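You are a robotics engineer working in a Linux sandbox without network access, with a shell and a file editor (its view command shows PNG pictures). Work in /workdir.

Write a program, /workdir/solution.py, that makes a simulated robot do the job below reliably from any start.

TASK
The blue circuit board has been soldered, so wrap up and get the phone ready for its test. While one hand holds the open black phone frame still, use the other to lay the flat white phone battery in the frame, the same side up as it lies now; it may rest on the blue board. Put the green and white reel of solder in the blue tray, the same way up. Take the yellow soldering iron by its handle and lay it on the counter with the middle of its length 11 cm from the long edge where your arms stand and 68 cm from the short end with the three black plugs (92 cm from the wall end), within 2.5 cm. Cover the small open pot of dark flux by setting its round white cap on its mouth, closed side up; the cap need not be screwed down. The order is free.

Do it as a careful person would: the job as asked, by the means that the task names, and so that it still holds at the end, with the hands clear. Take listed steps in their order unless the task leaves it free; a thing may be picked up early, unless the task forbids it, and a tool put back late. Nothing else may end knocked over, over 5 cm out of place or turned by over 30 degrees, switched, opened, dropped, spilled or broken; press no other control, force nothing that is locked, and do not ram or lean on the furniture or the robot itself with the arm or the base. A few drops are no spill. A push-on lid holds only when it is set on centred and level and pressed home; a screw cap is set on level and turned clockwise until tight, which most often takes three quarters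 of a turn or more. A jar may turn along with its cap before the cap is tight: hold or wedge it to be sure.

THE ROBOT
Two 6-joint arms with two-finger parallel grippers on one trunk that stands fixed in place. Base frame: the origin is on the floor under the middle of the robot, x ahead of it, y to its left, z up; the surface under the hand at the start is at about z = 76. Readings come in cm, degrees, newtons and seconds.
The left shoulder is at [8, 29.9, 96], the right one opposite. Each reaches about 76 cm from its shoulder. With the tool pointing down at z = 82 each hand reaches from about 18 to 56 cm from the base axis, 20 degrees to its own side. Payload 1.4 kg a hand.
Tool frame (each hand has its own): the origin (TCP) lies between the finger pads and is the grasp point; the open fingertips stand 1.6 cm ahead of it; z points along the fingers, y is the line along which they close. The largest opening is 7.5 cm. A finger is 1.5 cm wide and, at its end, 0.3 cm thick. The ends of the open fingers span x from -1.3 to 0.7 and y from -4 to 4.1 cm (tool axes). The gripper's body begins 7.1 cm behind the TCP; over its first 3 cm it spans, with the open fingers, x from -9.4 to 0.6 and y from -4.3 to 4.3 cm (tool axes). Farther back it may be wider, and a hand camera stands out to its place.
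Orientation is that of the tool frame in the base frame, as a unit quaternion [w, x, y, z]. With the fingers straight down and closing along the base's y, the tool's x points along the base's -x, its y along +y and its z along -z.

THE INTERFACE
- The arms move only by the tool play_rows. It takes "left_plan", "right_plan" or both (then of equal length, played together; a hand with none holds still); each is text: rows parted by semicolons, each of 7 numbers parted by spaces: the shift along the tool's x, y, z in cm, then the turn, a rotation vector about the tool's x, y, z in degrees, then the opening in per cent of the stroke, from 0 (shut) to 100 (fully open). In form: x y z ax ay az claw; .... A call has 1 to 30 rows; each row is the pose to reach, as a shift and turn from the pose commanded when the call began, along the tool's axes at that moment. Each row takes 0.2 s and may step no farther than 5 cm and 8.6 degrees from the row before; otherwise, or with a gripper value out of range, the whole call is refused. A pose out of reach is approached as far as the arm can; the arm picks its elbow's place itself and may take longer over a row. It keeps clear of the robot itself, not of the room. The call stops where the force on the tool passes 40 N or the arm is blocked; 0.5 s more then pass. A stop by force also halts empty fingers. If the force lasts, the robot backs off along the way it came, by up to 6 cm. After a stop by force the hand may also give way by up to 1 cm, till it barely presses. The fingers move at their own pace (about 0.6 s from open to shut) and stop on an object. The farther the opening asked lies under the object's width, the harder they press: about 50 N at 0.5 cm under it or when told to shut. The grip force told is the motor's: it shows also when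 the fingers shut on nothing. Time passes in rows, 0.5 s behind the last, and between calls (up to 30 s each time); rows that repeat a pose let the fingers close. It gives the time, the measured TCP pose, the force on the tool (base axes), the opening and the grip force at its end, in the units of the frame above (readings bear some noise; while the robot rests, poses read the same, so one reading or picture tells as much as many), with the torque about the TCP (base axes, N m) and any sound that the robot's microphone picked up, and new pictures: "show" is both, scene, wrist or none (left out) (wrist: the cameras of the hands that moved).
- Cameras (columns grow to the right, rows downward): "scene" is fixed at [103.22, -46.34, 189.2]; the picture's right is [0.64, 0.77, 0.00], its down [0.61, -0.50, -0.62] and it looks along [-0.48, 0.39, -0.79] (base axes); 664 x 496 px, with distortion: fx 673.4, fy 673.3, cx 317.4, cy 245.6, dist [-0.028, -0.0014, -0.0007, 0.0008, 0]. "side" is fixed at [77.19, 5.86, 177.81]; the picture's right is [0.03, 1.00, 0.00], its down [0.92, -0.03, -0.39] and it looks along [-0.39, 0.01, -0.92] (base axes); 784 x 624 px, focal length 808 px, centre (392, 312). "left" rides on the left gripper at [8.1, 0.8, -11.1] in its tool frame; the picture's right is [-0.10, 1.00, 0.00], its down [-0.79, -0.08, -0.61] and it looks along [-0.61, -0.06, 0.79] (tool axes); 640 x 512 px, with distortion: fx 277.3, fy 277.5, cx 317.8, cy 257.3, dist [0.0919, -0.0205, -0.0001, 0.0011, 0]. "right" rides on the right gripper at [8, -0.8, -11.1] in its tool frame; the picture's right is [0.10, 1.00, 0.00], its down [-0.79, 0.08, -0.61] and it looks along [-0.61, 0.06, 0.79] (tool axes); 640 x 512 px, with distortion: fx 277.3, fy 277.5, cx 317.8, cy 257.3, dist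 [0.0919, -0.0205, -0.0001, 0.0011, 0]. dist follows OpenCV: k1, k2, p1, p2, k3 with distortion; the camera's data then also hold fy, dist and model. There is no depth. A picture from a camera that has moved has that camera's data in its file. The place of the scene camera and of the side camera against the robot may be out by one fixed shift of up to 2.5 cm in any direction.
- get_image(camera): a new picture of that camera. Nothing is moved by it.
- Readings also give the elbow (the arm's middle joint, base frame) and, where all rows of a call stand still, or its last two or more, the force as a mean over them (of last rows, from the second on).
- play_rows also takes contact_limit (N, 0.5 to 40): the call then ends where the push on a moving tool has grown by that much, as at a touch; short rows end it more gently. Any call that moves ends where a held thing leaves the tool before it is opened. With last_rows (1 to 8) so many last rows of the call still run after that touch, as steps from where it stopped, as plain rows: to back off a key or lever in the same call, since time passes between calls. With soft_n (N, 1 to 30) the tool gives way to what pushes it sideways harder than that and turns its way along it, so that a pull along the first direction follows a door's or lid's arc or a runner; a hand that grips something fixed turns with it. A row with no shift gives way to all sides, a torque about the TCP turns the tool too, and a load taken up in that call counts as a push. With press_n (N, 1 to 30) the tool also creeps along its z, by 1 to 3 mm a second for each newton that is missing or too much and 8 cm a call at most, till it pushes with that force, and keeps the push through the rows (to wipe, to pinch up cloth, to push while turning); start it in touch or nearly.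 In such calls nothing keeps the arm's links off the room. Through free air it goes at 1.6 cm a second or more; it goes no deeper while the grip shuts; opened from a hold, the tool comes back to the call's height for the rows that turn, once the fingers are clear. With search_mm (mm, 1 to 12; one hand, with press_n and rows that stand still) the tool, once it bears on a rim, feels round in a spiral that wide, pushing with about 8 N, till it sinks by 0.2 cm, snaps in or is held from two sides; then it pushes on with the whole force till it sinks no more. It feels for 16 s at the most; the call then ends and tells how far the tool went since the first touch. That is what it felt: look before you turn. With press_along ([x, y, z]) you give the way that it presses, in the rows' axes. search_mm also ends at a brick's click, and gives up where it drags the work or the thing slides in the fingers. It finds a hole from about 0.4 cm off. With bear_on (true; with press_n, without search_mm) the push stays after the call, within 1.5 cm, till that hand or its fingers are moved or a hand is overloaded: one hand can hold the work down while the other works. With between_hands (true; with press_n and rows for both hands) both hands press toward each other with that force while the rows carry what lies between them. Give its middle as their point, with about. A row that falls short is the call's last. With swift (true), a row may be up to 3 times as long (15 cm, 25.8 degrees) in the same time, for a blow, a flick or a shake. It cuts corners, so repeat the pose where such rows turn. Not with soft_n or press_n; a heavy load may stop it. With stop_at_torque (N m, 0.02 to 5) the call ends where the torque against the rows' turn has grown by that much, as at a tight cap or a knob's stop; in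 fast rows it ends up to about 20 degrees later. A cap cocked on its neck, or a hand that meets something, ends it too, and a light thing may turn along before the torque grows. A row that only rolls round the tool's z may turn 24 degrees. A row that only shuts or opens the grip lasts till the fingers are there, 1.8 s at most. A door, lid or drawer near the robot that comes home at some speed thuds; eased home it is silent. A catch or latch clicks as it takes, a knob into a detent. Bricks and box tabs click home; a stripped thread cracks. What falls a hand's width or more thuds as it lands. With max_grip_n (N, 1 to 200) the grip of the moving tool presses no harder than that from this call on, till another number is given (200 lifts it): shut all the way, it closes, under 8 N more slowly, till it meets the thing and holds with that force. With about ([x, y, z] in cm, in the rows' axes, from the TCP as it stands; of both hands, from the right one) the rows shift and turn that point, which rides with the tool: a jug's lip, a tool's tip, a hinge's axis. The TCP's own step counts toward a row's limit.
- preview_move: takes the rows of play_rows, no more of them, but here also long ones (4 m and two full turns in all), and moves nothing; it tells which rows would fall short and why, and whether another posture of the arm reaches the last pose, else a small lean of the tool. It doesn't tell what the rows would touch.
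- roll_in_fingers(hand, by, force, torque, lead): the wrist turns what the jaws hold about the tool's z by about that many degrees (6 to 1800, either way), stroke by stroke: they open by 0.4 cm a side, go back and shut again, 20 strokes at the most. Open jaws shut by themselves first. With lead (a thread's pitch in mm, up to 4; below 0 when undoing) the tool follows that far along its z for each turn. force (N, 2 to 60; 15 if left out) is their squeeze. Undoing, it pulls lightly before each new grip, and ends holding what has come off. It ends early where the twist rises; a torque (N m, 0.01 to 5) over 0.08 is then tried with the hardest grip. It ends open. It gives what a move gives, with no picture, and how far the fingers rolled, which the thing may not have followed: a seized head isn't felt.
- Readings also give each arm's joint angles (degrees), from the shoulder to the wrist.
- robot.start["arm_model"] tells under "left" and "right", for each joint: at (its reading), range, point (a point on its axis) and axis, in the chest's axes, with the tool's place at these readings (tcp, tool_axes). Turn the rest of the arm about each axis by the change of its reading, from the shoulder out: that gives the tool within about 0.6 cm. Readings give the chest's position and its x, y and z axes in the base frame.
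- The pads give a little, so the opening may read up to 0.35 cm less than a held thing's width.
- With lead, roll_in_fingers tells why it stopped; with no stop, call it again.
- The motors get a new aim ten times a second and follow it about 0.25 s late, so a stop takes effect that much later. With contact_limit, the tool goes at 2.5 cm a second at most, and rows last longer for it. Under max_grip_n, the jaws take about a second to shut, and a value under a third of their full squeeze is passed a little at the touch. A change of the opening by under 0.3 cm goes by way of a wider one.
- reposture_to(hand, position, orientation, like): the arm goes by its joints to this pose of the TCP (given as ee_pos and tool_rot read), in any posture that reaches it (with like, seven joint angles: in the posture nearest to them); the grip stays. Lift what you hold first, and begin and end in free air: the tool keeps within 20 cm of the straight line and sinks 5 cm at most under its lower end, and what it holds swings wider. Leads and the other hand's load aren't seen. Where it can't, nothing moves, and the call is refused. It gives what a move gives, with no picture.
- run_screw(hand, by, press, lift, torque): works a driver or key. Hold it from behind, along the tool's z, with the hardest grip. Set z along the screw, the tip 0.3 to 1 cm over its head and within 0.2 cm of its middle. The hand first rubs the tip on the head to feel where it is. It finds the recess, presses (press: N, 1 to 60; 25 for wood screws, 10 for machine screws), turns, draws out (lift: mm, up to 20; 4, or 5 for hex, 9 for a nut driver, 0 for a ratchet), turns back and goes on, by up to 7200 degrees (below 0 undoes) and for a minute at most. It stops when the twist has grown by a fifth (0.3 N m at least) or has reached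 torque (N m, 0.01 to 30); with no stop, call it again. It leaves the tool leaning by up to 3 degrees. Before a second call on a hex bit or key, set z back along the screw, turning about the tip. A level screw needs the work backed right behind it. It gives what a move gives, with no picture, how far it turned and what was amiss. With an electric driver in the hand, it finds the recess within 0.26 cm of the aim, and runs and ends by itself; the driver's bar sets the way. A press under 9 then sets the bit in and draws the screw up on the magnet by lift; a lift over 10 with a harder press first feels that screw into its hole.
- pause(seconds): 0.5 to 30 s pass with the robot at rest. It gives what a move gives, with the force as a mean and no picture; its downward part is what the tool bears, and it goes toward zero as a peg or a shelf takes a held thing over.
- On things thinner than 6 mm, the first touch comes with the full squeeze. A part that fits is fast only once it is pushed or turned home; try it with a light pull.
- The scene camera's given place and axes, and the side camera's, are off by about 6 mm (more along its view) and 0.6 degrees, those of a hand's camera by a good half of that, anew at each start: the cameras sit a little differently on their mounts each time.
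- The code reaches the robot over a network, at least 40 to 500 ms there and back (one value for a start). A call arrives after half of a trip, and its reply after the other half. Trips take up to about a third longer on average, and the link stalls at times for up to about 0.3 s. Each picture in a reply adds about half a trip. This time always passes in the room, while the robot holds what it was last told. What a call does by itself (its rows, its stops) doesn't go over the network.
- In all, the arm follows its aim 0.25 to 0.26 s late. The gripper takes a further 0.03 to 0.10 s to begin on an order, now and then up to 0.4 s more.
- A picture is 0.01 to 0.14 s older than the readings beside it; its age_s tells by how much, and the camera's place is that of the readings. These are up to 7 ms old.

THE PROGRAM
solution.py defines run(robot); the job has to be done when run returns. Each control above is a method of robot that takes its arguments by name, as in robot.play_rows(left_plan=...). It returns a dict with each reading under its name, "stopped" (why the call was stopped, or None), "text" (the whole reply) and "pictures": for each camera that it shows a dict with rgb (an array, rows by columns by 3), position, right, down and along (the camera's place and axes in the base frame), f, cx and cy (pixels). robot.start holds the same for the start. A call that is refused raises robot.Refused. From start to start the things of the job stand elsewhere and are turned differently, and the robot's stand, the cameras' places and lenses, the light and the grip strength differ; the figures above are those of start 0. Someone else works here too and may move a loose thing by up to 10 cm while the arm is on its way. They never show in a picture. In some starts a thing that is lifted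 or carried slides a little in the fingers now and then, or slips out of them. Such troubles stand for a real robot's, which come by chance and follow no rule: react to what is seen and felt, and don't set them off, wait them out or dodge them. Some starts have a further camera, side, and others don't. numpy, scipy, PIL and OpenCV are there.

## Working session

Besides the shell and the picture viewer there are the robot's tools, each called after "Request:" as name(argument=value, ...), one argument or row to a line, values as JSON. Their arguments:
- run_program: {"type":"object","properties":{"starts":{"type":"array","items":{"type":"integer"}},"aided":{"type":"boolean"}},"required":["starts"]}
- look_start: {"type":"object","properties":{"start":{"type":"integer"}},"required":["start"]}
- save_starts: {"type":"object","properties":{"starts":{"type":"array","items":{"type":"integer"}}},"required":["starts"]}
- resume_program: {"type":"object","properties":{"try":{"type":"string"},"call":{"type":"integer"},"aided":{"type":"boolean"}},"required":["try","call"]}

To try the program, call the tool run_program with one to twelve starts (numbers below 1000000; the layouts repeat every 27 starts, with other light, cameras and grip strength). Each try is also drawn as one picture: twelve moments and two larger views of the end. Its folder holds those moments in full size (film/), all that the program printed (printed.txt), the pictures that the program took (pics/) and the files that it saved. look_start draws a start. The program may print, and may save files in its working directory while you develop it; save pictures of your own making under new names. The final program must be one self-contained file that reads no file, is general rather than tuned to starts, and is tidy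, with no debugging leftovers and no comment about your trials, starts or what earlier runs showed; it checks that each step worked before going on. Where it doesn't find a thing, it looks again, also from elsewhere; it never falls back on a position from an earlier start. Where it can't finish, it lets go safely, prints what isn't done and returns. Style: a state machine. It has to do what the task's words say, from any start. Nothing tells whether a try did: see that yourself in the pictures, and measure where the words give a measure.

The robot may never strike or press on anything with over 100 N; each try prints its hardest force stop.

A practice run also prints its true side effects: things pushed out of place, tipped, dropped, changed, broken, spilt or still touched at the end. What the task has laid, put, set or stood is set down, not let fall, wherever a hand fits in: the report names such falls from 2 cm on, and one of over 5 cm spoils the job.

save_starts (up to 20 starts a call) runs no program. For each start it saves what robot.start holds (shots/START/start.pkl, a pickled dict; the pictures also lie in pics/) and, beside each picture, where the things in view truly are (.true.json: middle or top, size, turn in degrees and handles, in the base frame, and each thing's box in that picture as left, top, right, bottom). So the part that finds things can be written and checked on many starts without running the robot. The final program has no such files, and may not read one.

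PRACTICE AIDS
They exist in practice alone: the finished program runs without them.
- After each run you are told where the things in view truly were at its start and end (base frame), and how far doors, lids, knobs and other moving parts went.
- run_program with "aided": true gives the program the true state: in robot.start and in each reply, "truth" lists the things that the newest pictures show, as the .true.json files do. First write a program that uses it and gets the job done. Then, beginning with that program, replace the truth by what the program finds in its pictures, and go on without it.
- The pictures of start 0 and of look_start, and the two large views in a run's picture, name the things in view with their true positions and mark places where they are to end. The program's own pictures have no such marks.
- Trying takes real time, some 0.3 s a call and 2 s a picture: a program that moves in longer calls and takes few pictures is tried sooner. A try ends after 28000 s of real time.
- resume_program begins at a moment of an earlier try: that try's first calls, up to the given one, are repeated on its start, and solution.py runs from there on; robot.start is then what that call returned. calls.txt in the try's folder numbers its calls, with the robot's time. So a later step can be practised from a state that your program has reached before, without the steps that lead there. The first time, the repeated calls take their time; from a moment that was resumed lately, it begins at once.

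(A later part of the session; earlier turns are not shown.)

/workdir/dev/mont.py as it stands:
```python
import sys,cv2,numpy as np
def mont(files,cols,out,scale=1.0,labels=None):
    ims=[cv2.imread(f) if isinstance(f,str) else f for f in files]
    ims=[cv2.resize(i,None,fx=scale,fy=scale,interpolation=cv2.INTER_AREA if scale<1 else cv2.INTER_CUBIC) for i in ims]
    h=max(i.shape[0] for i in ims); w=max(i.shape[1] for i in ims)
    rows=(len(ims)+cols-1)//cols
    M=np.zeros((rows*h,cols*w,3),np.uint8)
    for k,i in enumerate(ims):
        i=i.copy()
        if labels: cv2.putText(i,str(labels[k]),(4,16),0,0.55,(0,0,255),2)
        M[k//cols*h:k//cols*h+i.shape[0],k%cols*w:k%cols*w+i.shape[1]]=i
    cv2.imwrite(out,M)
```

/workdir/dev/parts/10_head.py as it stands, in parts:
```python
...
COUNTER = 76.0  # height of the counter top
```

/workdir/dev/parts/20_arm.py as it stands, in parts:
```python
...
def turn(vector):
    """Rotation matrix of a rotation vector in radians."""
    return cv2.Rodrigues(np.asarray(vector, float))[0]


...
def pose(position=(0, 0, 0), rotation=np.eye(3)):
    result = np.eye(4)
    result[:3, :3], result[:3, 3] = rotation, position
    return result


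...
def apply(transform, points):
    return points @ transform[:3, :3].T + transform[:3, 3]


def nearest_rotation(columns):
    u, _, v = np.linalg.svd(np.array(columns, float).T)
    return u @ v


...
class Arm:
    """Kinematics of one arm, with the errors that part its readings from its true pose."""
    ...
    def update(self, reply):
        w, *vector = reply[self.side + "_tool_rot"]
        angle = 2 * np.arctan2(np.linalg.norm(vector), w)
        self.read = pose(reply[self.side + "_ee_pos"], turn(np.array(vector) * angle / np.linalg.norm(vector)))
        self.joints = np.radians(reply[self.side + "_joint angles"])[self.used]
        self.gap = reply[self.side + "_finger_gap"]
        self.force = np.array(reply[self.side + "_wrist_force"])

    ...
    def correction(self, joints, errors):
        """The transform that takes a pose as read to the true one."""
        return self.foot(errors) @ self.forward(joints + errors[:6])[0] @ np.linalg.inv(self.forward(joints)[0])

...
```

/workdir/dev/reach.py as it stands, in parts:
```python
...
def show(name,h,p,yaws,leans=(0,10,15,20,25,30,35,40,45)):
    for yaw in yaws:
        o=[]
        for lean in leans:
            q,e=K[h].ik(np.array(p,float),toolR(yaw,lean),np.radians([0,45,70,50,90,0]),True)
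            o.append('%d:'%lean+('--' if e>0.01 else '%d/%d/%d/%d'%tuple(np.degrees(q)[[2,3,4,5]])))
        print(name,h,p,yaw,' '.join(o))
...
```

Request:
run_program(
  starts=[0,1,5,7,8,10],
  aided=true,
)

```text
start 0: the program ran to its end; ended at 20 s after 8 calls; force stops 0; side effects: none; picture: runs/006_start0/film.png
truly, at the start (base frame, cm): phone frame middle [49.5, 18.5, 76.3], turned -92.0 degrees; white phone battery middle [45.3, 33.0, 76.3], turned 71.0 degrees; solder reel middle [52.3, -28.6, 77.5], turned 61.0 degrees; blue parts tray top [45.5, -12.0, 76.3], turned -90.0 degrees; yellow soldering iron middle [58.3, 10.1, 77.1], turned 121.0 degrees; repair counter top [54.0, 23.0, 76.0], turned -90.0 degrees; white flux pot cap middle [44.8, 44.0, 76.5], turned -90.0 degrees; small flux pot middle [55.6, 32.9, 78.3], turned -78.0 degrees; blue parts tray middle [45.5, -12.0, 76.8], turned -90.0 degrees; warmer key middle [63.7, -30.2, 81.6], slid to -0.0 (shut 0.0, open 0.2); steel pry rod middle [60.8, -20.5, 76.3], turned -108.0 degrees; metal shield plate middle [55.2, -7.5, 76.5], turned -128.0 degrees; screen warmer middle [66.2, -39.5, 79.3], turned -90.0 degrees; white wall charger middle [62.0, -12.7, 77.1], turned -105.0 degrees; glass screen guard middle [56.7, -7.0, 76.1], turned -151.0 degrees; black back cover middle [57.4, -7.1, 76.3], turned -128.0 degrees
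truly, at the end (base frame, cm): phone frame middle [49.5, 18.5, 76.3], turned -92.0 degrees; white phone battery middle [45.3, 33.0, 76.3], turned 71.0 degrees; solder reel middle [52.3, -28.6, 77.5], turned 61.0 degrees; blue parts tray top [45.5, -12.0, 76.3], turned -90.0 degrees; yellow soldering iron middle [58.3, 10.1, 77.1], turned 121.0 degrees; repair counter top [54.0, 23.0, 76.0], turned -90.0 degrees; white flux pot cap middle [44.8, 44.0, 76.5], turned -90.0 degrees; small flux pot middle [55.6, 32.9, 78.3], turned -78.0 degrees; blue circuit board middle [50.1, 19.9, 76.4], turned -94.0 degrees; tiny port board middle [54.3, 21.4, 76.1], turned -90.0 degrees; blue bench cloth middle [50.8, -56.2, 76.1], its own corners [[42.4, -48.4, 76.1], [43.1, -64.1, 76.2], [58.8, -63.8, 76.1], [58.1, -48.1, 76.2]], 100% lying open; black speaker module middle [58.5, 26.8, 76.2], turned -77.0 degrees; burnt brown sponge middle [62.0, 24.1, 77.0]; metal shield plate middle [55.2, -7.5, 76.5], turned -128.0 degrees; green charging board middle [60.2, 28.7, 76.1], turned -58.0 degrees; blue parts tray middle [45.5, -12.0, 76.8], turned -90.0 degrees
truly, parts that move: warmer key slides from 0 (shut) to 2 (open) mm: -0 at the start, -0 to -0 on the way, -0 at the end

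start 1: the program ran to its end; ended at 18 s after 8 calls; force stops 0; side effects: none; picture: runs/006_start1/film.png
truly, at the start (base frame, cm): phone frame middle [44.5, 13.5, 76.3], turned -92.0 degrees; white phone battery middle [41.9, 27.9, 76.3], turned -134.0 degrees; solder reel middle [44.5, -34.3, 77.5], turned -101.0 degrees; blue parts tray top [40.5, -17.0, 76.3], turned -90.0 degrees; yellow soldering iron middle [53.3, 5.1, 77.1], turned 121.0 degrees; repair counter top [49.0, 18.0, 76.0], turned -90.0 degrees; white flux pot cap middle [39.8, 39.0, 76.5], turned -90.0 degrees; small flux pot middle [53.7, 31.0, 78.3], turned -82.0 degrees; yellow cord middle [41.9, 34.0, 76.7]; blue circuit board middle [45.1, 14.9, 76.4], turned -94.0 degrees; blue parts tray middle [40.5, -17.0, 76.8], turned -90.0 degrees; tiny port board middle [49.3, 16.3, 76.1], turned -90.0 degrees; green precision screwdriver middle [48.0, 38.2, 76.6], turned -25.0 degrees; black speaker module middle [53.5, 21.8, 76.2], turned -77.0 degrees; metal shield plate middle [50.2, -12.5, 76.5], turned -128.0 degrees; green charging board middle [55.2, 23.7, 76.1], turned -58.0 degrees
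truly, at the end (base frame, cm): phone frame middle [44.5, 13.5, 76.3], turned -92.0 degrees; white phone battery middle [41.9, 27.9, 76.3], turned -134.0 degrees; solder reel middle [44.5, -34.3, 77.5], turned -101.0 degrees; blue parts tray top [40.5, -17.0, 76.3], turned -90.0 degrees; yellow soldering iron middle [53.3, 5.1, 77.1], turned 121.0 degrees; repair counter top [49.0, 18.0, 76.0], turned -90.0 degrees; white flux pot cap middle [39.8, 39.0, 76.5], turned -90.0 degrees; small flux pot middle [53.7, 31.0, 78.3], turned -82.0 degrees; blue circuit board middle [45.1, 14.9, 76.4], turned -94.0 degrees; tiny port board middle [49.3, 16.3, 76.1], turned -90.0 degrees; black speaker module middle [53.5, 21.8, 76.2], turned -77.0 degrees; burnt brown sponge middle [57.0, 19.1, 77.0]; green charging board middle [55.2, 23.7, 76.1], turned -58.0 degrees; blue bench cloth middle [45.8, -61.2, 76.1], its own corners [[37.4, -53.4, 76.1], [38.0, -69.1, 76.2], [53.8, -68.8, 76.1], [53.1, -53.1, 76.2]], 100% lying open; brass wool middle [61.2, 19.1, 78.5], turned -88.0 degrees; yellow cord middle [41.9, 34.0, 76.7]
truly, parts that move: warmer key slides from 0 (shut) to 2 (open) mm: -0 at the start, -0 to -0 on the way, -0 at the end

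start 5: the program ran to its end; ended at 18 s after 8 calls; force stops 0; side effects: none; picture: runs/006_start5/film.png
truly, at the start (base frame, cm): phone frame middle [49.5, 18.5, 76.3], turned -92.0 degrees; white phone battery middle [45.3, 33.1, 76.3], turned 168.0 degrees; solder reel middle [51.7, -26.3, 77.5], turned -91.0 degrees; blue parts tray top [45.5, -12.0, 76.3], turned -90.0 degrees; yellow soldering iron middle [58.3, 10.1, 77.1], turned 121.0 degrees; repair counter top [54.0, 23.0, 76.0], turned -90.0 degrees; white flux pot cap middle [44.8, 44.0, 76.5], turned -90.0 degrees; small flux pot middle [50.6, 35.4, 78.3], turned -8.0 degrees; yellow cord middle [46.9, 39.0, 76.7]; blue parts tray middle [45.5, -12.0, 76.8], turned -90.0 degrees; blue circuit board middle [50.1, 19.9, 76.4], turned -94.0 degrees; tiny port board middle [54.3, 21.3, 76.1], turned -90.0 degrees; green precision screwdriver middle [53.0, 43.2, 76.6], turned -25.0 degrees; black speaker module middle [58.5, 26.8, 76.2], turned -77.0 degrees; metal shield plate middle [55.2, -7.5, 76.5], turned -128.0 degrees; green charging board middle [60.2, 28.7, 76.1], turned -58.0 degrees
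truly, at the end (base frame, cm): phone frame middle [49.5, 18.5, 76.3], turned -92.0 degrees; white phone battery middle [45.3, 33.1, 76.3], turned 168.0 degrees; solder reel middle [51.7, -26.3, 77.5], turned -91.0 degrees; blue parts tray top [45.5, -12.0, 76.3], turned -90.0 degrees; yellow soldering iron middle [58.3, 10.1, 77.1], turned 121.0 degrees; repair counter top [54.0, 23.0, 76.0], turned -90.0 degrees; white flux pot cap middle [44.8, 44.0, 76.5], turned -90.0 degrees; small flux pot middle [50.6, 35.4, 78.3], turned -8.0 degrees; blue circuit board middle [50.1, 19.9, 76.4], turned -94.0 degrees; tiny port board middle [54.3, 21.3, 76.1], turned -90.0 degrees; blue bench cloth middle [50.8, -56.2, 76.1], its own corners [[42.4, -48.4, 76.1], [43.0, -64.1, 76.2], [58.8, -63.8, 76.1], [58.1, -48.1, 76.2]], 100% lying open; black speaker module middle [58.5, 26.8, 76.2], turned -77.0 degrees; burnt brown sponge middle [62.0, 24.1, 77.0]; green charging board middle [60.2, 28.7, 76.1], turned -58.0 degrees; metal shield plate middle [55.2, -7.5, 76.5], turned -128.0 degrees; yellow cord middle [46.9, 39.0, 76.7]
truly, parts that move: warmer key slides from 0 (shut) to 2 (open) mm: -0 at the start, -0 to -0 on the way, -0 at the end

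start 7: the program ran to its end; ended at 21 s after 8 calls; force stops 0; side effects: none; picture: runs/006_start7/film.png
truly, at the start (base frame, cm): phone frame middle [49.5, 18.4, 76.3], turned -92.0 degrees; white phone battery middle [47.4, 27.9, 76.6], turned 169.0 degrees; solder reel middle [49.1, -25.1, 77.5], turned 83.0 degrees; blue parts tray top [45.5, -12.0, 76.3], turned -90.0 degrees; yellow soldering iron middle [58.3, 10.1, 77.1], turned 121.0 degrees; repair counter top [54.0, 23.0, 76.0], turned -90.0 degrees; white flux pot cap middle [44.8, 44.0, 76.5], turned -90.0 degrees; small flux pot middle [55.1, 37.0, 78.3], turned 73.0 degrees; blue parts tray middle [45.5, -12.0, 76.8], turned -90.0 degrees; blue circuit board middle [50.1, 19.9, 76.4], turned -94.0 degrees; yellow cord middle [46.9, 39.0, 76.7]; tiny port board middle [54.3, 21.3, 76.1], turned -90.0 degrees; black speaker module middle [58.5, 26.8, 76.2], turned -77.0 degrees; metal shield plate middle [55.2, -7.5, 76.5], turned -128.0 degrees; green precision screwdriver middle [53.0, 43.2, 76.6], turned -25.0 degrees; green charging board middle [60.2, 28.7, 76.1], turned -58.0 degrees
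truly, at the end (base frame, cm): phone frame middle [49.5, 18.4, 76.3], turned -92.0 degrees; white phone battery middle [47.4, 27.9, 76.6], turned 169.0 degrees; solder reel middle [49.1, -25.1, 77.5], turned 83.0 degrees; blue parts tray top [45.5, -12.0, 76.3], turned -90.0 degrees; yellow soldering iron middle [58.3, 10.1, 77.1], turned 121.0 degrees; repair counter top [54.0, 23.0, 76.0], turned -90.0 degrees; white flux pot cap middle [44.8, 44.0, 76.5], turned -90.0 degrees; small flux pot middle [55.1, 37.0, 78.3], turned 73.0 degrees; blue circuit board middle [50.1, 19.9, 76.4], turned -94.0 degrees; tiny port board middle [54.3, 21.3, 76.1], turned -90.0 degrees; blue bench cloth middle [50.8, -56.2, 76.1], its own corners [[42.4, -48.4, 76.1], [43.0, -64.1, 76.2], [58.8, -63.8, 76.1], [58.1, -48.1, 76.2]], 100% lying open; black speaker module middle [58.5, 26.8, 76.2], turned -77.0 degrees; burnt brown sponge middle [62.0, 24.1, 77.0]; metal shield plate middle [55.2, -7.5, 76.5], turned -128.0 degrees; green charging board middle [60.2, 28.7, 76.1], turned -58.0 degrees; blue parts tray middle [45.5, -12.0, 76.8], turned -90.0 degrees
truly, parts that move: warmer key slides from 0 (shut) to 2 (open) mm: -0 at the start, -0 to -0 on the way, -0 at the end

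start 8: the program ran to its end; ended at 18 s after 8 calls; force stops 0; side effects: none; picture: runs/006_start8/film.png
truly, at the start (base frame, cm): phone frame middle [54.5, 18.5, 76.3], turned -92.0 degrees; white phone battery middle [49.9, 31.1, 76.5], turned 7.0 degrees; solder reel middle [56.8, -39.0, 77.5], turned 167.0 degrees; blue parts tray top [50.5, -12.0, 76.3], turned -90.0 degrees; yellow soldering iron middle [63.3, 10.1, 77.1], turned 121.0 degrees; repair counter top [59.0, 23.0, 76.0], turned -90.0 degrees; white flux pot cap middle [49.8, 44.0, 76.5], turned -90.0 degrees; small flux pot middle [61.0, 35.2, 78.3], turned 84.0 degrees; blue parts tray middle [50.5, -12.0, 76.8], turned -90.0 degrees; yellow cord middle [51.9, 39.0, 76.7]; blue circuit board middle [55.1, 19.9, 76.4], turned -94.0 degrees; tiny port board middle [59.3, 21.3, 76.1], turned -90.0 degrees; green precision screwdriver middle [58.0, 43.2, 76.6], turned -25.0 degrees; metal shield plate middle [60.2, -7.5, 76.5], turned -128.0 degrees; black speaker module middle [63.5, 26.8, 76.2], turned -77.0 degrees; glass screen guard middle [61.7, -7.0, 76.1], turned -151.0 degrees
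truly, at the end (base frame, cm): phone frame middle [54.5, 18.5, 76.3], turned -92.0 degrees; white phone battery middle [49.9, 31.1, 76.5], turned 7.0 degrees; solder reel middle [56.8, -39.0, 77.5], turned 167.0 degrees; blue parts tray top [50.5, -12.0, 76.3], turned -90.0 degrees; yellow soldering iron middle [63.3, 10.1, 77.1], turned 121.0 degrees; repair counter top [59.0, 23.0, 76.0], turned -90.0 degrees; white flux pot cap middle [49.8, 44.0, 76.5], turned -90.0 degrees; small flux pot middle [61.0, 35.2, 78.3], turned 84.0 degrees; blue circuit board middle [55.1, 19.9, 76.4], turned -94.0 degrees; tiny port board middle [59.3, 21.3, 76.1], turned -90.0 degrees; blue bench cloth middle [55.8, -56.2, 76.1], its own corners [[47.4, -48.4, 76.1], [48.0, -64.1, 76.2], [63.8, -63.8, 76.1], [63.1, -48.1, 76.2]], 100% lying open; black speaker module middle [63.5, 26.8, 76.2], turned -77.0 degrees; blue parts tray middle [50.5, -12.0, 76.8], turned -90.0 degrees; burnt brown sponge middle [67.0, 24.1, 77.0]; yellow cord middle [51.9, 39.0, 76.7]; metal shield plate middle [60.2, -7.5, 76.5], turned -128.0 degrees
truly, parts that move: warmer key slides from 0 (shut) to 2 (open) mm: -0 at the start, -0 to -0 on the way, -0 at the end

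start 10: the program ran to its end; ended at 20 s after 8 calls; force stops 0; side effects: none; picture: runs/006_start10/film.png
truly, at the start (base frame, cm): phone frame middle [54.5, 13.5, 76.3], turned -92.0 degrees; white phone battery middle [50.2, 27.2, 76.5], turned 53.0 degrees; solder reel middle [58.3, -43.2, 77.5], turned -157.0 degrees; blue parts tray top [50.5, -17.0, 76.3], turned -90.0 degrees; yellow soldering iron middle [63.3, 5.1, 77.1], turned 121.0 degrees; repair counter top [59.0, 18.0, 76.0], turned -90.0 degrees; white flux pot cap middle [49.8, 39.0, 76.5], turned -90.0 degrees; small flux pot middle [63.6, 28.8, 78.3], turned 115.0 degrees; blue parts tray middle [50.5, -17.0, 76.8], turned -90.0 degrees; blue circuit board middle [55.1, 14.9, 76.4], turned -94.0 degrees; yellow cord middle [51.9, 34.0, 76.7]; tiny port board middle [59.3, 16.4, 76.1], turned -90.0 degrees; metal shield plate middle [60.2, -12.5, 76.5], turned -128.0 degrees; black speaker module middle [63.5, 21.8, 76.2], turned -77.0 degrees; green precision screwdriver middle [58.0, 38.2, 76.6], turned -25.0 degrees; glass screen guard middle [61.7, -12.0, 76.1], turned -151.0 degrees
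truly, at the end (base frame, cm): phone frame middle [54.5, 13.5, 76.3], turned -92.0 degrees; white phone battery middle [50.2, 27.2, 76.5], turned 53.0 degrees; solder reel middle [58.3, -43.2, 77.5], turned -157.0 degrees; blue parts tray top [50.5, -17.0, 76.3], turned -90.0 degrees; yellow soldering iron middle [63.3, 5.1, 77.1], turned 121.0 degrees; repair counter top [59.0, 18.0, 76.0], turned -90.0 degrees; white flux pot cap middle [49.8, 39.0, 76.5], turned -90.0 degrees; small flux pot middle [63.6, 28.8, 78.3], turned 115.0 degrees; blue circuit board middle [55.1, 14.9, 76.4], turned -94.0 degrees; tiny port board middle [59.3, 16.4, 76.1], turned -90.0 degrees; yellow cord middle [51.9, 34.0, 76.7]; blue bench cloth middle [55.8, -61.2, 76.1], its own corners [[47.4, -53.4, 76.1], [48.1, -69.1, 76.2], [63.8, -68.8, 76.1], [63.1, -53.1, 76.2]], 100% lying open; black speaker module middle [63.5, 21.8, 76.2], turned -77.0 degrees; burnt brown sponge middle [67.0, 19.1, 77.0]; green charging board middle [65.2, 23.7, 76.1], turned -58.0 degrees; brass wool middle [71.2, 19.1, 78.5], turned -88.0 degrees
truly, parts that move: warmer key slides from 0 (shut) to 2 (open) mm: -0 at the start, -0 to -0 on the way, -0 at the end
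```

```bash
cd /workdir; cat > dev/parts/30_view.py <<'E'


# ---------------------------------------------------------------- pictures

class Grid:
    """A patch of the counter as a picture from above: rows along x, columns along y."""

    def __init__(self, x0, x1, y0, y1, step=0.1):
        self.origin, self.step = np.array([x0, y0], float), step
        self.shape = (round((x1 - x0) / step), round((y1 - y0) / step))
        self.x = (x0 + step * np.arange(self.shape[0], dtype=np.float32))[:, None]
        self.y = (y0 + step * np.arange(self.shape[1], dtype=np.float32))[None, :]

    @classmethod
    def around(cls, point, radius, step=0.1):
        return cls(point[0] - radius, point[0] + radius, point[1] - radius, point[1] + radius, step)

    def place(self, row, column):
        return self.origin + self.step * np.stack([row, column], -1)

    def cell(self, points):
        """Nearest row and column of these points."""
        index = np.round((points[..., :2] - self.origin) / self.step).astype(int)
        return tuple(np.moveaxis(np.clip(index, 0, np.array(self.shape) - 1), -1, 0))

    def blur(self, image, size):
        return cv2.GaussianBlur(image, (0, 0), size / self.step)

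    def disc(self, diameter):
        return cv2.getStructuringElement(cv2.MORPH_ELLIPSE, (int(diameter / self.step) | 1,) * 2)


WORKSPACE = (28, 80, -82, 62)


def gripper_solids(gap):
    """Corners of the two fingers and of the gripper's body, in the tool frame."""
    finger = np.array([(x, y + gap / 2, z) for z, xs, ys in ((1.6, (-0.6, 0.7), (0, 0.35)), (-7.1, (-9.4, 0.7), (0, 2.6)))
                       for x in xs for y in ys])
    body = np.array([(x, y, z) for x in (-9.4, 1.0) for y in (-6, 6) for z in (-6.4, -14)])
    return [finger, finger * (1, -1, 1), body]


class View:
    """A picture of a hand's camera, freed of distortion, and the pose that it was taken from."""

    def __init__(self, arm, picture):
        self.arm, self.joints, self.gap = arm, arm.joints, arm.gap
        self.read_tool = arm.read
        self.read = pose(picture["position"], nearest_rotation([picture[k] for k in ("right", "down", "along")]))
        self.lens = np.array([[picture["f"], 0, picture["cx"]], [0, picture.get("fy", picture["f"]), picture["cy"]], [0, 0, 1]])
        size = picture["rgb"].shape[1::-1]
        maps = cv2.initUndistortRectifyMap(self.lens, np.array(picture.get("dist", np.zeros(5)), float), None,
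                                           self.lens, size, cv2.CV_32FC1)
        self.rgb = cv2.remap(picture["rgb"], *maps, cv2.INTER_CUBIC, borderMode=cv2.BORDER_REPLICATE).astype(np.float32)
        self.clear = cv2.remap(np.ones(size[::-1], np.uint8), *maps, cv2.INTER_NEAREST)
        self.settle()
        for solid in gripper_solids(arm.gap):
            self.hide(apply(self.tool, solid))
        self.rgb /= self.counter_colour()

    def camera_at(self, errors):
        return self.arm.correction(self.joints, errors) @ self.read @ pose(errors[12:15], turn(errors[15:]))

    def settle(self):
        """Take over the arm's present calibration."""
        self.camera = self.camera_at(self.arm.errors)
        self.tool = self.arm.correction(self.joints, self.arm.errors) @ self.read_tool

    def project(self, points, camera=None):
        camera = self.camera if camera is None else camera
        local = (points - camera[:3, 3]) @ camera[:3, :3] @ self.lens.T
        return local[..., :2] / np.maximum(local[..., 2:], 0.5)

    def hide(self, corners, margin=9):
        """Mark what lies behind this convex solid as unseen."""
        hull = cv2.convexHull(self.project(corners).astype(np.int32))
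        cv2.fillConvexPoly(self.clear, hull, 0)
        cv2.polylines(self.clear, [hull], True, 0, 2 * margin)

    def sample(self, image, pixels):
        pixels = pixels.astype(np.float32).reshape(len(pixels), -1, 2)
        return cv2.remap(image, pixels, None, cv2.INTER_LINEAR)

    def from_above(self, grid, height=0.0):
        """The picture laid onto a level plane, and its pixels per cm there (0 where it shows nothing)."""
        position = self.camera[:3, 3]
        corner = np.r_[grid.origin, COUNTER + height] - position
        mapping = self.lens @ self.camera[:3, :3].T @ np.c_[(0, grid.step, 0), (grid.step, 0, 0), corner]
        rgb, clear = (cv2.warpPerspective(image, mapping, grid.shape[::-1], flags=kind | cv2.WARP_INVERSE_MAP)
                      for image, kind in ((self.rgb, cv2.INTER_LINEAR), (self.clear, cv2.INTER_NEAREST)))
        x, y, drop = grid.x - np.float32(position[0]), grid.y - np.float32(position[1]), np.float32(-corner[2])
        along = self.camera[:3, 2].astype(np.float32)
        square = x * x + y * y + drop * drop
        ahead = x * along[0] + y * along[1] - drop * along[2] > 0
        return rgb, np.float32(self.lens[0, 0]) * drop / square * (clear & ahead & (square < (3.2 * drop) ** 2))

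    def counter_colour(self):
        """The counter is the commonest bright thing in sight."""
        rgb, detail = self.from_above(Grid(*WORKSPACE, 0.5))
        seen = rgb[detail > 0.25 * detail.max()] if detail.any() else self.rgb.reshape(-1, 3)
        least = seen.min(1)
        return np.median(seen[least >= np.percentile(least, 60)], axis=0) + 1
E
cat > dev/parts/40_calib.py <<'E'


# ---------------------------------------------------------------- self-calibration

class Texture:
    """The marks on the counter as one view shows them from above."""

    HEIGHT = 0.25  # of the flat things that bear most marks
    GRID = Grid(*WORKSPACE)

    def __init__(self, view):
        grid, self.view = self.GRID, view
        rgb, detail = view.from_above(grid, self.HEIGHT)
        grey = rgb.mean(2)
        bare = cv2.morphologyEx(np.uint8((grey > 0.75) & (detail > 0)), cv2.MORPH_OPEN, np.ones((15, 15)))
        seen = np.float32((detail > 3.2) & (np.maximum.accumulate(bare, axis=0) > 0))
        shade = grid.blur(np.log(np.maximum(grey, 0) + 0.07), 0.09)
        marks = (shade - grid.blur(shade * seen, 0.6) / (grid.blur(seen, 0.6) + 1e-3)) * seen
        self.image = np.uint8(np.clip(128 + 50 * marks / (np.sqrt(grid.blur(marks ** 2, 0.6)) + 0.04), 0, 255))
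        self.mask = cv2.erode(np.uint8(seen), np.ones((15, 15)))
        corners = cv2.goodFeaturesToTrack(self.image, 400, 0.03, 6, mask=self.mask, blockSize=7)
        self.corners = np.zeros((0, 2), np.float32) if corners is None else corners[:, 0]
        self.looks = None

    def rays(self, corners):
        """Directions, in the camera's frame, in which these corners lie."""
        points = np.c_[self.GRID.place(corners[:, 1], corners[:, 0]), np.full(len(corners), COUNTER + self.HEIGHT)]
        return apply(np.linalg.inv(self.view.camera), points)

    def descriptors(self):
        if self.looks is None:
            points = [cv2.KeyPoint(float(x), float(y), 4.5, 0) for x, y in self.corners]
            self.looks = cv2.SIFT_create().compute(self.image, points)[1]
        return self.looks

    def recognise(self, other):
        """Pairs of corners that look alike and lie up to some centimetres apart."""
        a, b = self.descriptors(), other.descriptors()
        unlike = (a * a).sum(1)[:, None] + (b * b).sum(1) - 2 * a @ b.T
        unlike[np.linalg.norm(self.corners[:, None] - other.corners, axis=2) > 70] = 1e9
        best = unlike.argmin(1)
        good = (unlike.argmin(0)[best] == np.arange(len(a))) & (unlike.min(1) < 300 ** 2)
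        here, there = self.corners[good], other.corners[best[good]]
        if len(here) < 12:
            return here[:0], there[:0]
        agree = cv2.estimateAffine2D(here, there, ransacReprojThreshold=4)[1].ravel() > 0
        return here[agree], there[agree]

    def track(self, other):
        """Pairs of corners that nearly coincide, to a fraction of a pixel."""
        here = self.corners[other.mask[tuple(self.corners[:, ::-1].astype(int).T)] > 0]
        if len(here) < 12:
            return here[:0], here[:0]
        there, found, unlike = cv2.calcOpticalFlowPyrLK(self.image, other.image, here, None, winSize=(13, 13), maxLevel=1)
        back = cv2.calcOpticalFlowPyrLK(other.image, self.image, there, None, winSize=(13, 13), maxLevel=1)[0]
        good = (found.ravel() > 0) & (unlike.ravel() < 14) & (np.linalg.norm(back - here, axis=1) < 0.3)
        return here[good], there[good]


def shared_marks(views, match):
    """Indices of two views and the two rays, for each mark that both show."""
    textures = [Texture(view) for view in views]
    found = []
    for i, a in enumerate(textures):
        for j, b in enumerate(textures[:i]):
            if min(len(a.corners), len(b.corners)) < 12 or np.count_nonzero(a.mask[::10, ::10] & b.mask[::10, ::10]) < 100:
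                continue
            here, there = match(a, b)
            if len(here) >= 12:
                keep = np.unique(np.linspace(0, len(here) - 1, 60).astype(int))
                found.append((np.tile((i, j), (len(keep), 1)), np.stack([a.rays(here[keep]), b.rays(there[keep])], 1)))
    return [np.concatenate(part) for part in zip(*found)]


def mark_misses(cameras, pairs, rays):
    """How far the two rays of each mark pass each other, and how far apart they meet the counter."""
    cameras = np.array(cameras)[pairs]
    rays = np.einsum("nkij,nkj->nki", cameras[..., :3, :3], rays)
    slopes = rays[..., :2] / -rays[..., 2:]
    hits = cameras[..., :2, 3] + slopes * (cameras[..., 2:3, 3] - COUNTER - Texture.HEIGHT)
    apart, parallax = hits[:, 0] - hits[:, 1], slopes[:, 0] - slopes[:, 1]
    parallax /= np.linalg.norm(parallax, axis=1, keepdims=True) + 1e-9
    return apart[:, 0] * parallax[:, 1] - apart[:, 1] * parallax[:, 0], (apart * parallax).sum(1)


def robust(misses, scale):
    """Residuals whose squares grow only logarithmically beyond the scale."""
    return np.sign(misses) * np.sqrt(np.log1p((misses / scale) ** 2))
E
cat > dev/off.py <<'E'
import sys,pickle,time,glob,os,importlib.util
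import numpy as np,cv2
np.set_printoptions(precision=2,suppress=True,linewidth=220)
src=''.join(open(f).read() for f in sorted(glob.glob('/workdir/dev/parts/*.py')))
open('/workdir/dev/sol_built.py','w').write(src)
sys.path.insert(0,'/workdir/dev')
from sol_built import *
import sol_built as S
from mont import mont
def load(run):
    L=pickle.load(open(run+'/log.pkl','rb'))
    for n,k,o in L:
        for p in o['pictures'].values():
            if p['rgb'].ndim<3: p['rgb']=cv2.imdecode(p['rgb'],1)
    return L
def truth(L,upto=None):
    T={}
    for n,k,o in L[:upto]:
        for t in o.get('truth') or []:
            if 'centre' in t: T[t['name']]=t
    return T
def mkviews(L,lo=1,hi=None,arms=None):
    arms=arms or {s:Arm(s,L[0][2]) for s in('left','right')};V=[]
    for i,(n,k,o) in list(enumerate(L))[:hi]:
        if 'left_ee_pos' in o:
            for a in arms.values(): a.update(o)
        if i>=lo:
            for c,p in o['pictures'].items():
                if c in arms: V.append(View(arms[c],p));V[-1].i=i
    return arms,V
def u8(rgb): return np.uint8(np.clip(rgb[...,::-1]*210,0,255)).copy()
E
cat > dev/t1.py <<'E'
from off import *
L=load('runs/006_start10');t=time.time();arms,V=mkviews(L);print(time.time()-t)
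ims=[]
for v in V:
    im=u8(v.rgb);im[v.clear==0,2]=np.minimum(im[v.clear==0,2].astype(int)+70,255);ims.append(im)
mont(ims[0::2]+ims[1::2],4,'view/a.png',0.62)
E
python3 dev/t1.py
```

```text
0.18081927299499512
```

View /workdir/view/a.png

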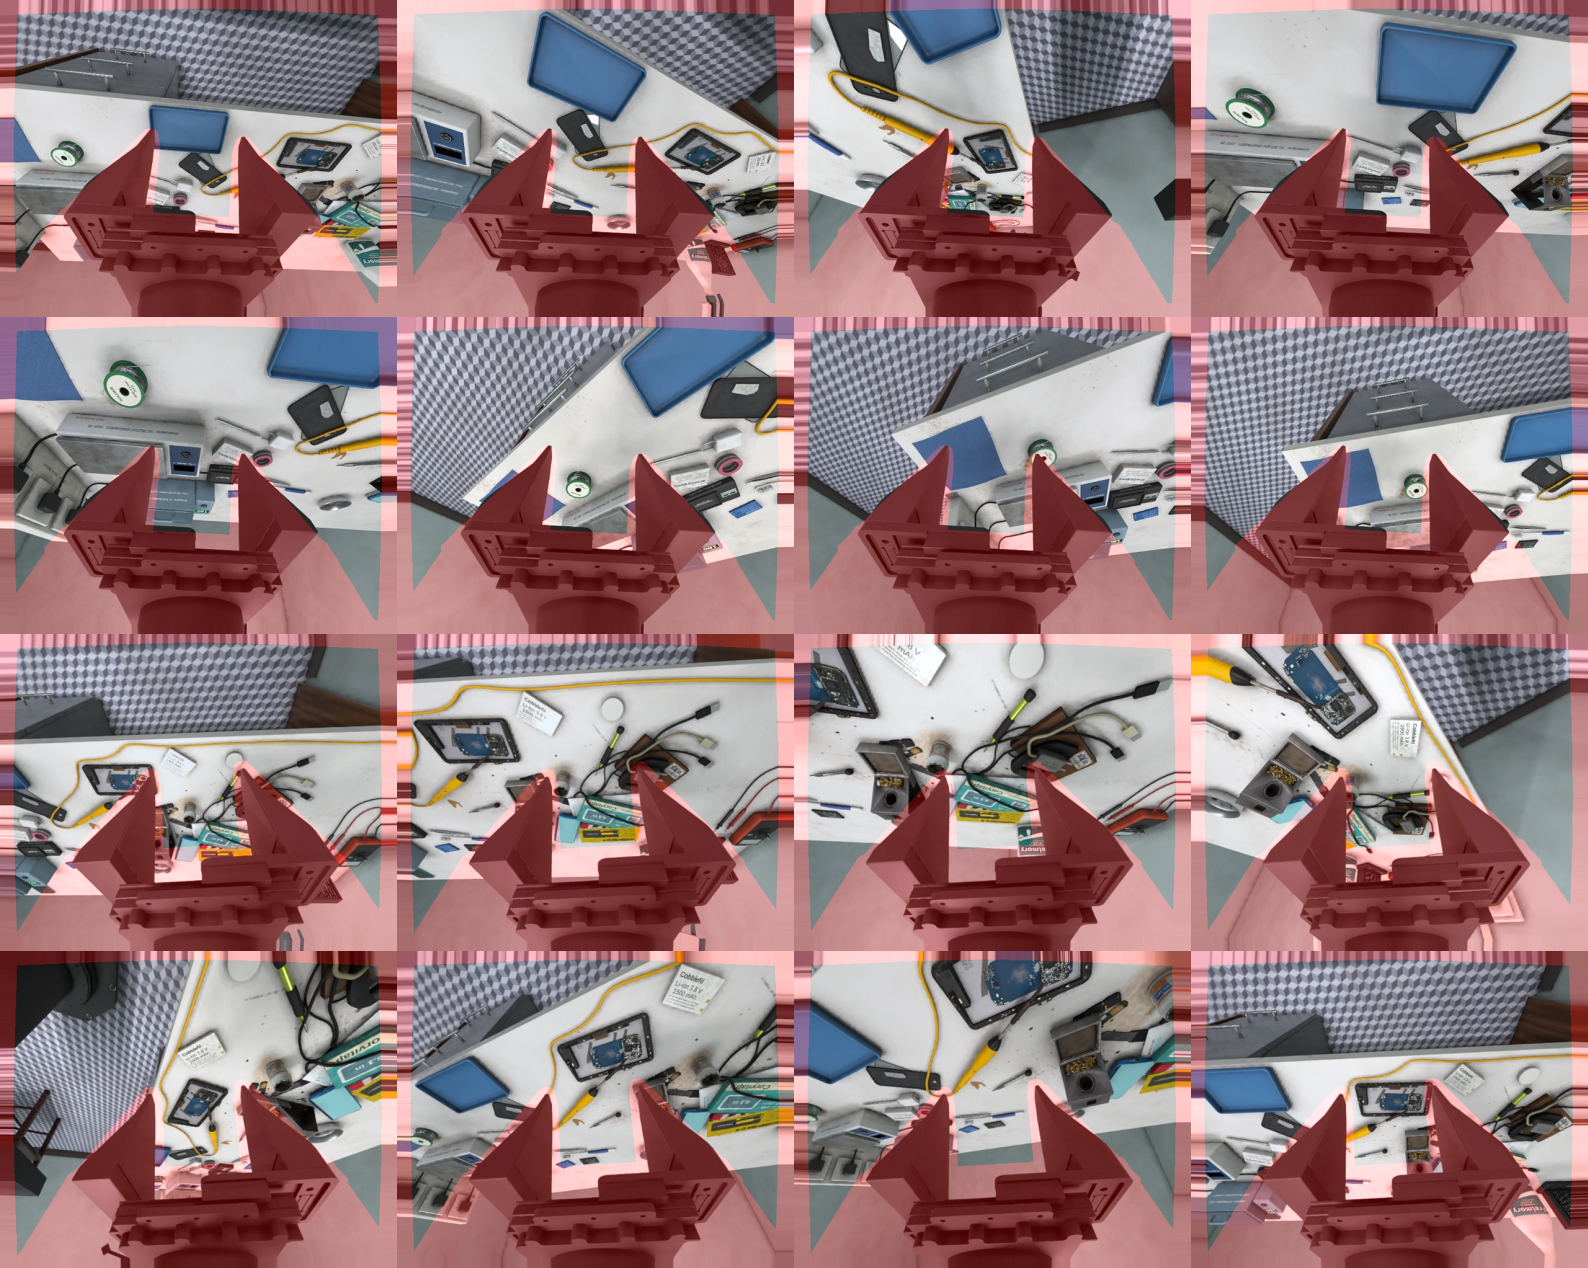

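```bash
cd /workdir; sed -i 's/(-7.1, (-9.4, 0.7), (0, 2.6))/(-7.1, (-9.4, 0.7), (0, 3.0))/' dev/parts/30_view.py; cat > dev/t2.py <<'E'
from off import *
def fit(arms,V,pairs,rays,scale,plane=0.3):
    A=list(arms.values());n=len(Arm.SPREAD)
    def res(x):
        E={a:x[i*n:(i+1)*n]*Arm.SPREAD for i,a in enumerate(A)}
        e,p=mark_misses([v.camera_at(E[v.arm]) for v in V],pairs,rays)
        return np.r_[0.5*robust(e,scale),0.5*plane*robust(p,2*scale),x]
    r=least_squares(res,np.concatenate([a.errors/Arm.SPREAD for a in A]),max_nfev=12,diff_step=None,x_scale=1.0,ftol=1e-4)
    for i,a in enumerate(A): a.errors=r.x[i*n:(i+1)*n]*Arm.SPREAD
    for v in V: v.settle()
    e,p=mark_misses([v.camera for v in V],pairs,rays)
    return len(e),np.median(abs(e))*10,np.median(abs(p))*10,r.nfev
if __name__=='__main__':
  for run in sys.argv[1:]:
    L=load(run);arms,V=mkviews(L);print(run)
    for m,scales in((Texture.recognise,(2,0.5,0.15)),(Texture.track,(0.1,)),(Texture.track,(0.05,))):
        t=time.time();pairs,rays=shared_marks(V,m);t1=time.time()-t
        for s in scales: o=fit(arms,V,pairs,rays,s)
        cross=np.mean([V[i].arm is not V[j].arm for i,j in pairs])
        print('  ',np.array(o),'cross %.2f'%cross,'t %.1f %.1f'%(t1,time.time()-t),np.bincount(pairs.ravel()))
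    for a in arms.values(): print('  ',a.side,np.degrees(a.errors[:6]),a.errors[6:9],np.degrees(a.errors[9:12]),a.errors[12:15],np.degrees(a.errors[15:]))
    pickle.dump({s:a.errors for s,a in arms.items()},open(run+'/err.pkl','wb'))
E
python3 dev/t2.py runs/006_*
```

```text
runs/006_start0
   [1537.      0.73    1.36    5.  ] cross 0.02 t 1.6 5.1 [209 266 106 291  43 210 220 251 193 215 268 199 169  53 146 235]
   [1999.      0.51    1.16    5.  ] cross 0.02 t 1.1 2.3 [315 334 177 336  65 262 274 339 239 287 332 273 215  78 157 315]
   [2046.      0.51    1.13    7.  ] cross 0.02 t 1.1 2.8 [316 341 194 337  66 265 276 346 246 293 335 285 226  80 168 318]
   left [ 0.44  0.72 -0.16 -2.58  1.25  0.24] [-0.34  0.24  0.65] [ 0.07 -0.2  -0.11] [-0.04 -0.01 -0.2 ] [-0.4   0.08  0.08]
   right [-0.27  1.36 -0.17 -0.02 -0.29  0.62] [ 0.34 -0.24  0.86] [-0.07 -0.2  -0.06] [-0.04 -0.05 -0.09] [-0.32 -0.05  0.01]
runs/006_start1
   [1628.      0.8     2.31    6.  ] cross 0.04 t 1.7 5.8 [218 320 195 262  62 215 202 238 169 242 206 241 198  58 165 265]
   [2256.      0.53    2.11    7.  ] cross 0.07 t 1.3 2.9 [380 379 300 326 133 282 293 310 188 285 320 381 242  88 229 376]
   [2209.      0.51    1.9     8.  ] cross 0.08 t 1.3 3.1 [348 385 276 321 139 268 297 318 177 288 319 394 223 107 203 355]
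   left [ 0.46  0.41  1.24 -0.45 -0.18  2.42] [-0.22  0.44  0.83] [-0.23 -0.12 -0.12] [ 0.23 -0.11 -0.43] [-0.53  0.3   0.04]
   right [-0.01  2.47 -0.01  2.85  0.75  0.38] [ 0.22 -0.44  1.2 ] [0.19 0.01 0.  ] [ 0.07 -0.04 -0.8 ] [-0.71  0.41  0.26]
runs/006_start10
   [1529.      0.87    1.93    5.  ] cross 0.13 t 1.4 4.5 [235 298 205 329 165 202 100 267  86 212 141 336  49 113  51 269]
   [1856.      0.58    1.59    7.  ] cross 0.12 t 1.1 2.9 [274 357 242 374 180 268 153 331 146 240 166 372  67 150  79 313]
   [1813.      0.53    1.51    7.  ] cross 0.11 t 1.1 2.7 [263 342 241 362 175 263 155 314 151 240 157 361  75 143  72 312]
   left [-0.09  0.75  0.78 -2.65 -1.2   2.71] [0.03 0.34 1.37] [0.3  0.01 0.02] [-0.01 -0.03 -0.13] [-0.2   0.28  0.22]
   right [-0.02  2.26  0.68 -2.36  0.21 -0.26] [-0.03 -0.34  1.37] [ 0.06 -0.79  0.  ] [-0.43  0.29 -0.41] [-0.33  0.34  0.57]
runs/006_start5
   [1860.      0.79    1.44    5.  ] cross 0.07 t 1.6 5.1 [293 325 183 369  60 253 200 326 192 284 234 374 171  64 137 255]
   [2195.      0.5     1.26    6.  ] cross 0.02 t 1.4 3.1 [316 350 182 373  90 326 284 374 241 325 325 394 218  96 157 339]
   [2215.      0.43    1.32    9.  ] cross 0.03 t 1.1 3.5 [309 356 200 373  89 335 271 380 236 326 332 403 213  99 155 353]
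   left [-0.24  1.27  1.06  0.56  0.32  0.14] [0.22 0.63 1.45] [ 0.15 -0.49  0.05] [-0.31 -0.32  0.12] [-0.32  0.33  0.48]
   right [ 0.23  0.97  0.49 -1.99 -1.57  1.26] [-0.22 -0.63  0.78] [-0.09 -0.17  0.06] [ 0.04  0.07 -0.71] [-0.38 -0.   -0.02]
runs/006_start7
   [1501.      0.84    1.57    5.  ] cross 0.02 t 1.4 4.5 [211 306  90 307  26 221 176 267 158 229 251 222 151  46  97 244]
   [2043.      0.56    1.49    7.  ] cross 0.02 t 1.1 2.6 [298 369 173 343  52 284 261 356 240 300 325 318 201  77 166 323]
   [2045.      0.53    1.51    8.  ] cross 0.02 t 1.1 3.0 [305 372 176 344  55 287 254 360 233 306 318 321 212  73 143 331]
   left [ 0.55  1.17  0.46 -1.93  0.54  0.19] [-0.18 -0.04  1.17] [ 0.16 -0.34 -0.14] [ 0.23  0.17 -0.11] [-0.2   0.08 -0.06]
   right [ 0.16  1.46 -0.2   0.73  2.1  -1.72] [0.18 0.04 0.55] [ 0.1  -0.38  0.04] [-0.3   0.07 -0.33] [-0.    0.08  0.22]
runs/006_start8
   [1305.      0.86    1.99    8.  ] cross 0.00 t 1.3 5.3 [142 197 108 311  49 202 127 226  81 211 155 308 112  92  96 193]
   [1602.      0.57    1.73    9.  ] cross 0.00 t 1.1 3.2 [206 262 147 326  62 257 173 277 159 257 213 370  96 112  74 213]
   [1629.      0.59    1.65    6.  ] cross 0.00 t 1.3 2.6 [213 269 162 335  73 262 177 298 142 264 199 375  84 118  60 227]
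   left [-0.    0.8   0.65 -0.99  2.23  1.29] [0.   0.   0.83] [ 0.01 -0.19  0.  ] [-0.12  0.18 -0.76] [-0.23  0.09  0.04]
   right [-0.    2.53  0.27  1.58 -1.5  -0.13] [-0.   -0.    0.38] [0.08 0.07 0.  ] [-0.3   0.05 -0.45] [-0.89  0.34  0.48]
```

```bash
cd /workdir; cat > dev/t3.py <<'E'
from off import *
ims=[]
for run in sorted(glob.glob('runs/006_*'))[:4]:
    L=load(run);arms,V=mkviews(L)
    for s in('left','right'):
        W=[v for v in V if v.arm.side==s]
        m=np.percentile([v.rgb.mean(2) for v in W],85,axis=0)
        im=np.uint8(np.clip(m*220,0,255))[185:345,215:425];im=cv2.cvtColor(cv2.resize(im,None,fx=2.5,fy=2.5,interpolation=cv2.INTER_CUBIC),8)
        v=W[0]
        P=np.array([(x,y*v.gap/2,z) for y in(-1,1) for x,z in((0.6,1.6),(-0.5,1.6),(0.6,0),(0.6,-2),(0.6,-4),(-1.3,0.6),(-2,0),(-4,-2))])
        for u in v.project(apply(v.tool,P)): cv2.circle(im,tuple(np.int32((u-(215,185)+.5)*2.5)),2,(0,0,255),-1)
        ims.append(im)
mont(ims[0::2]+ims[1::2],4,'view/a.png',0.9)
E
python3 dev/t3.py
```

```text
(no output)
```

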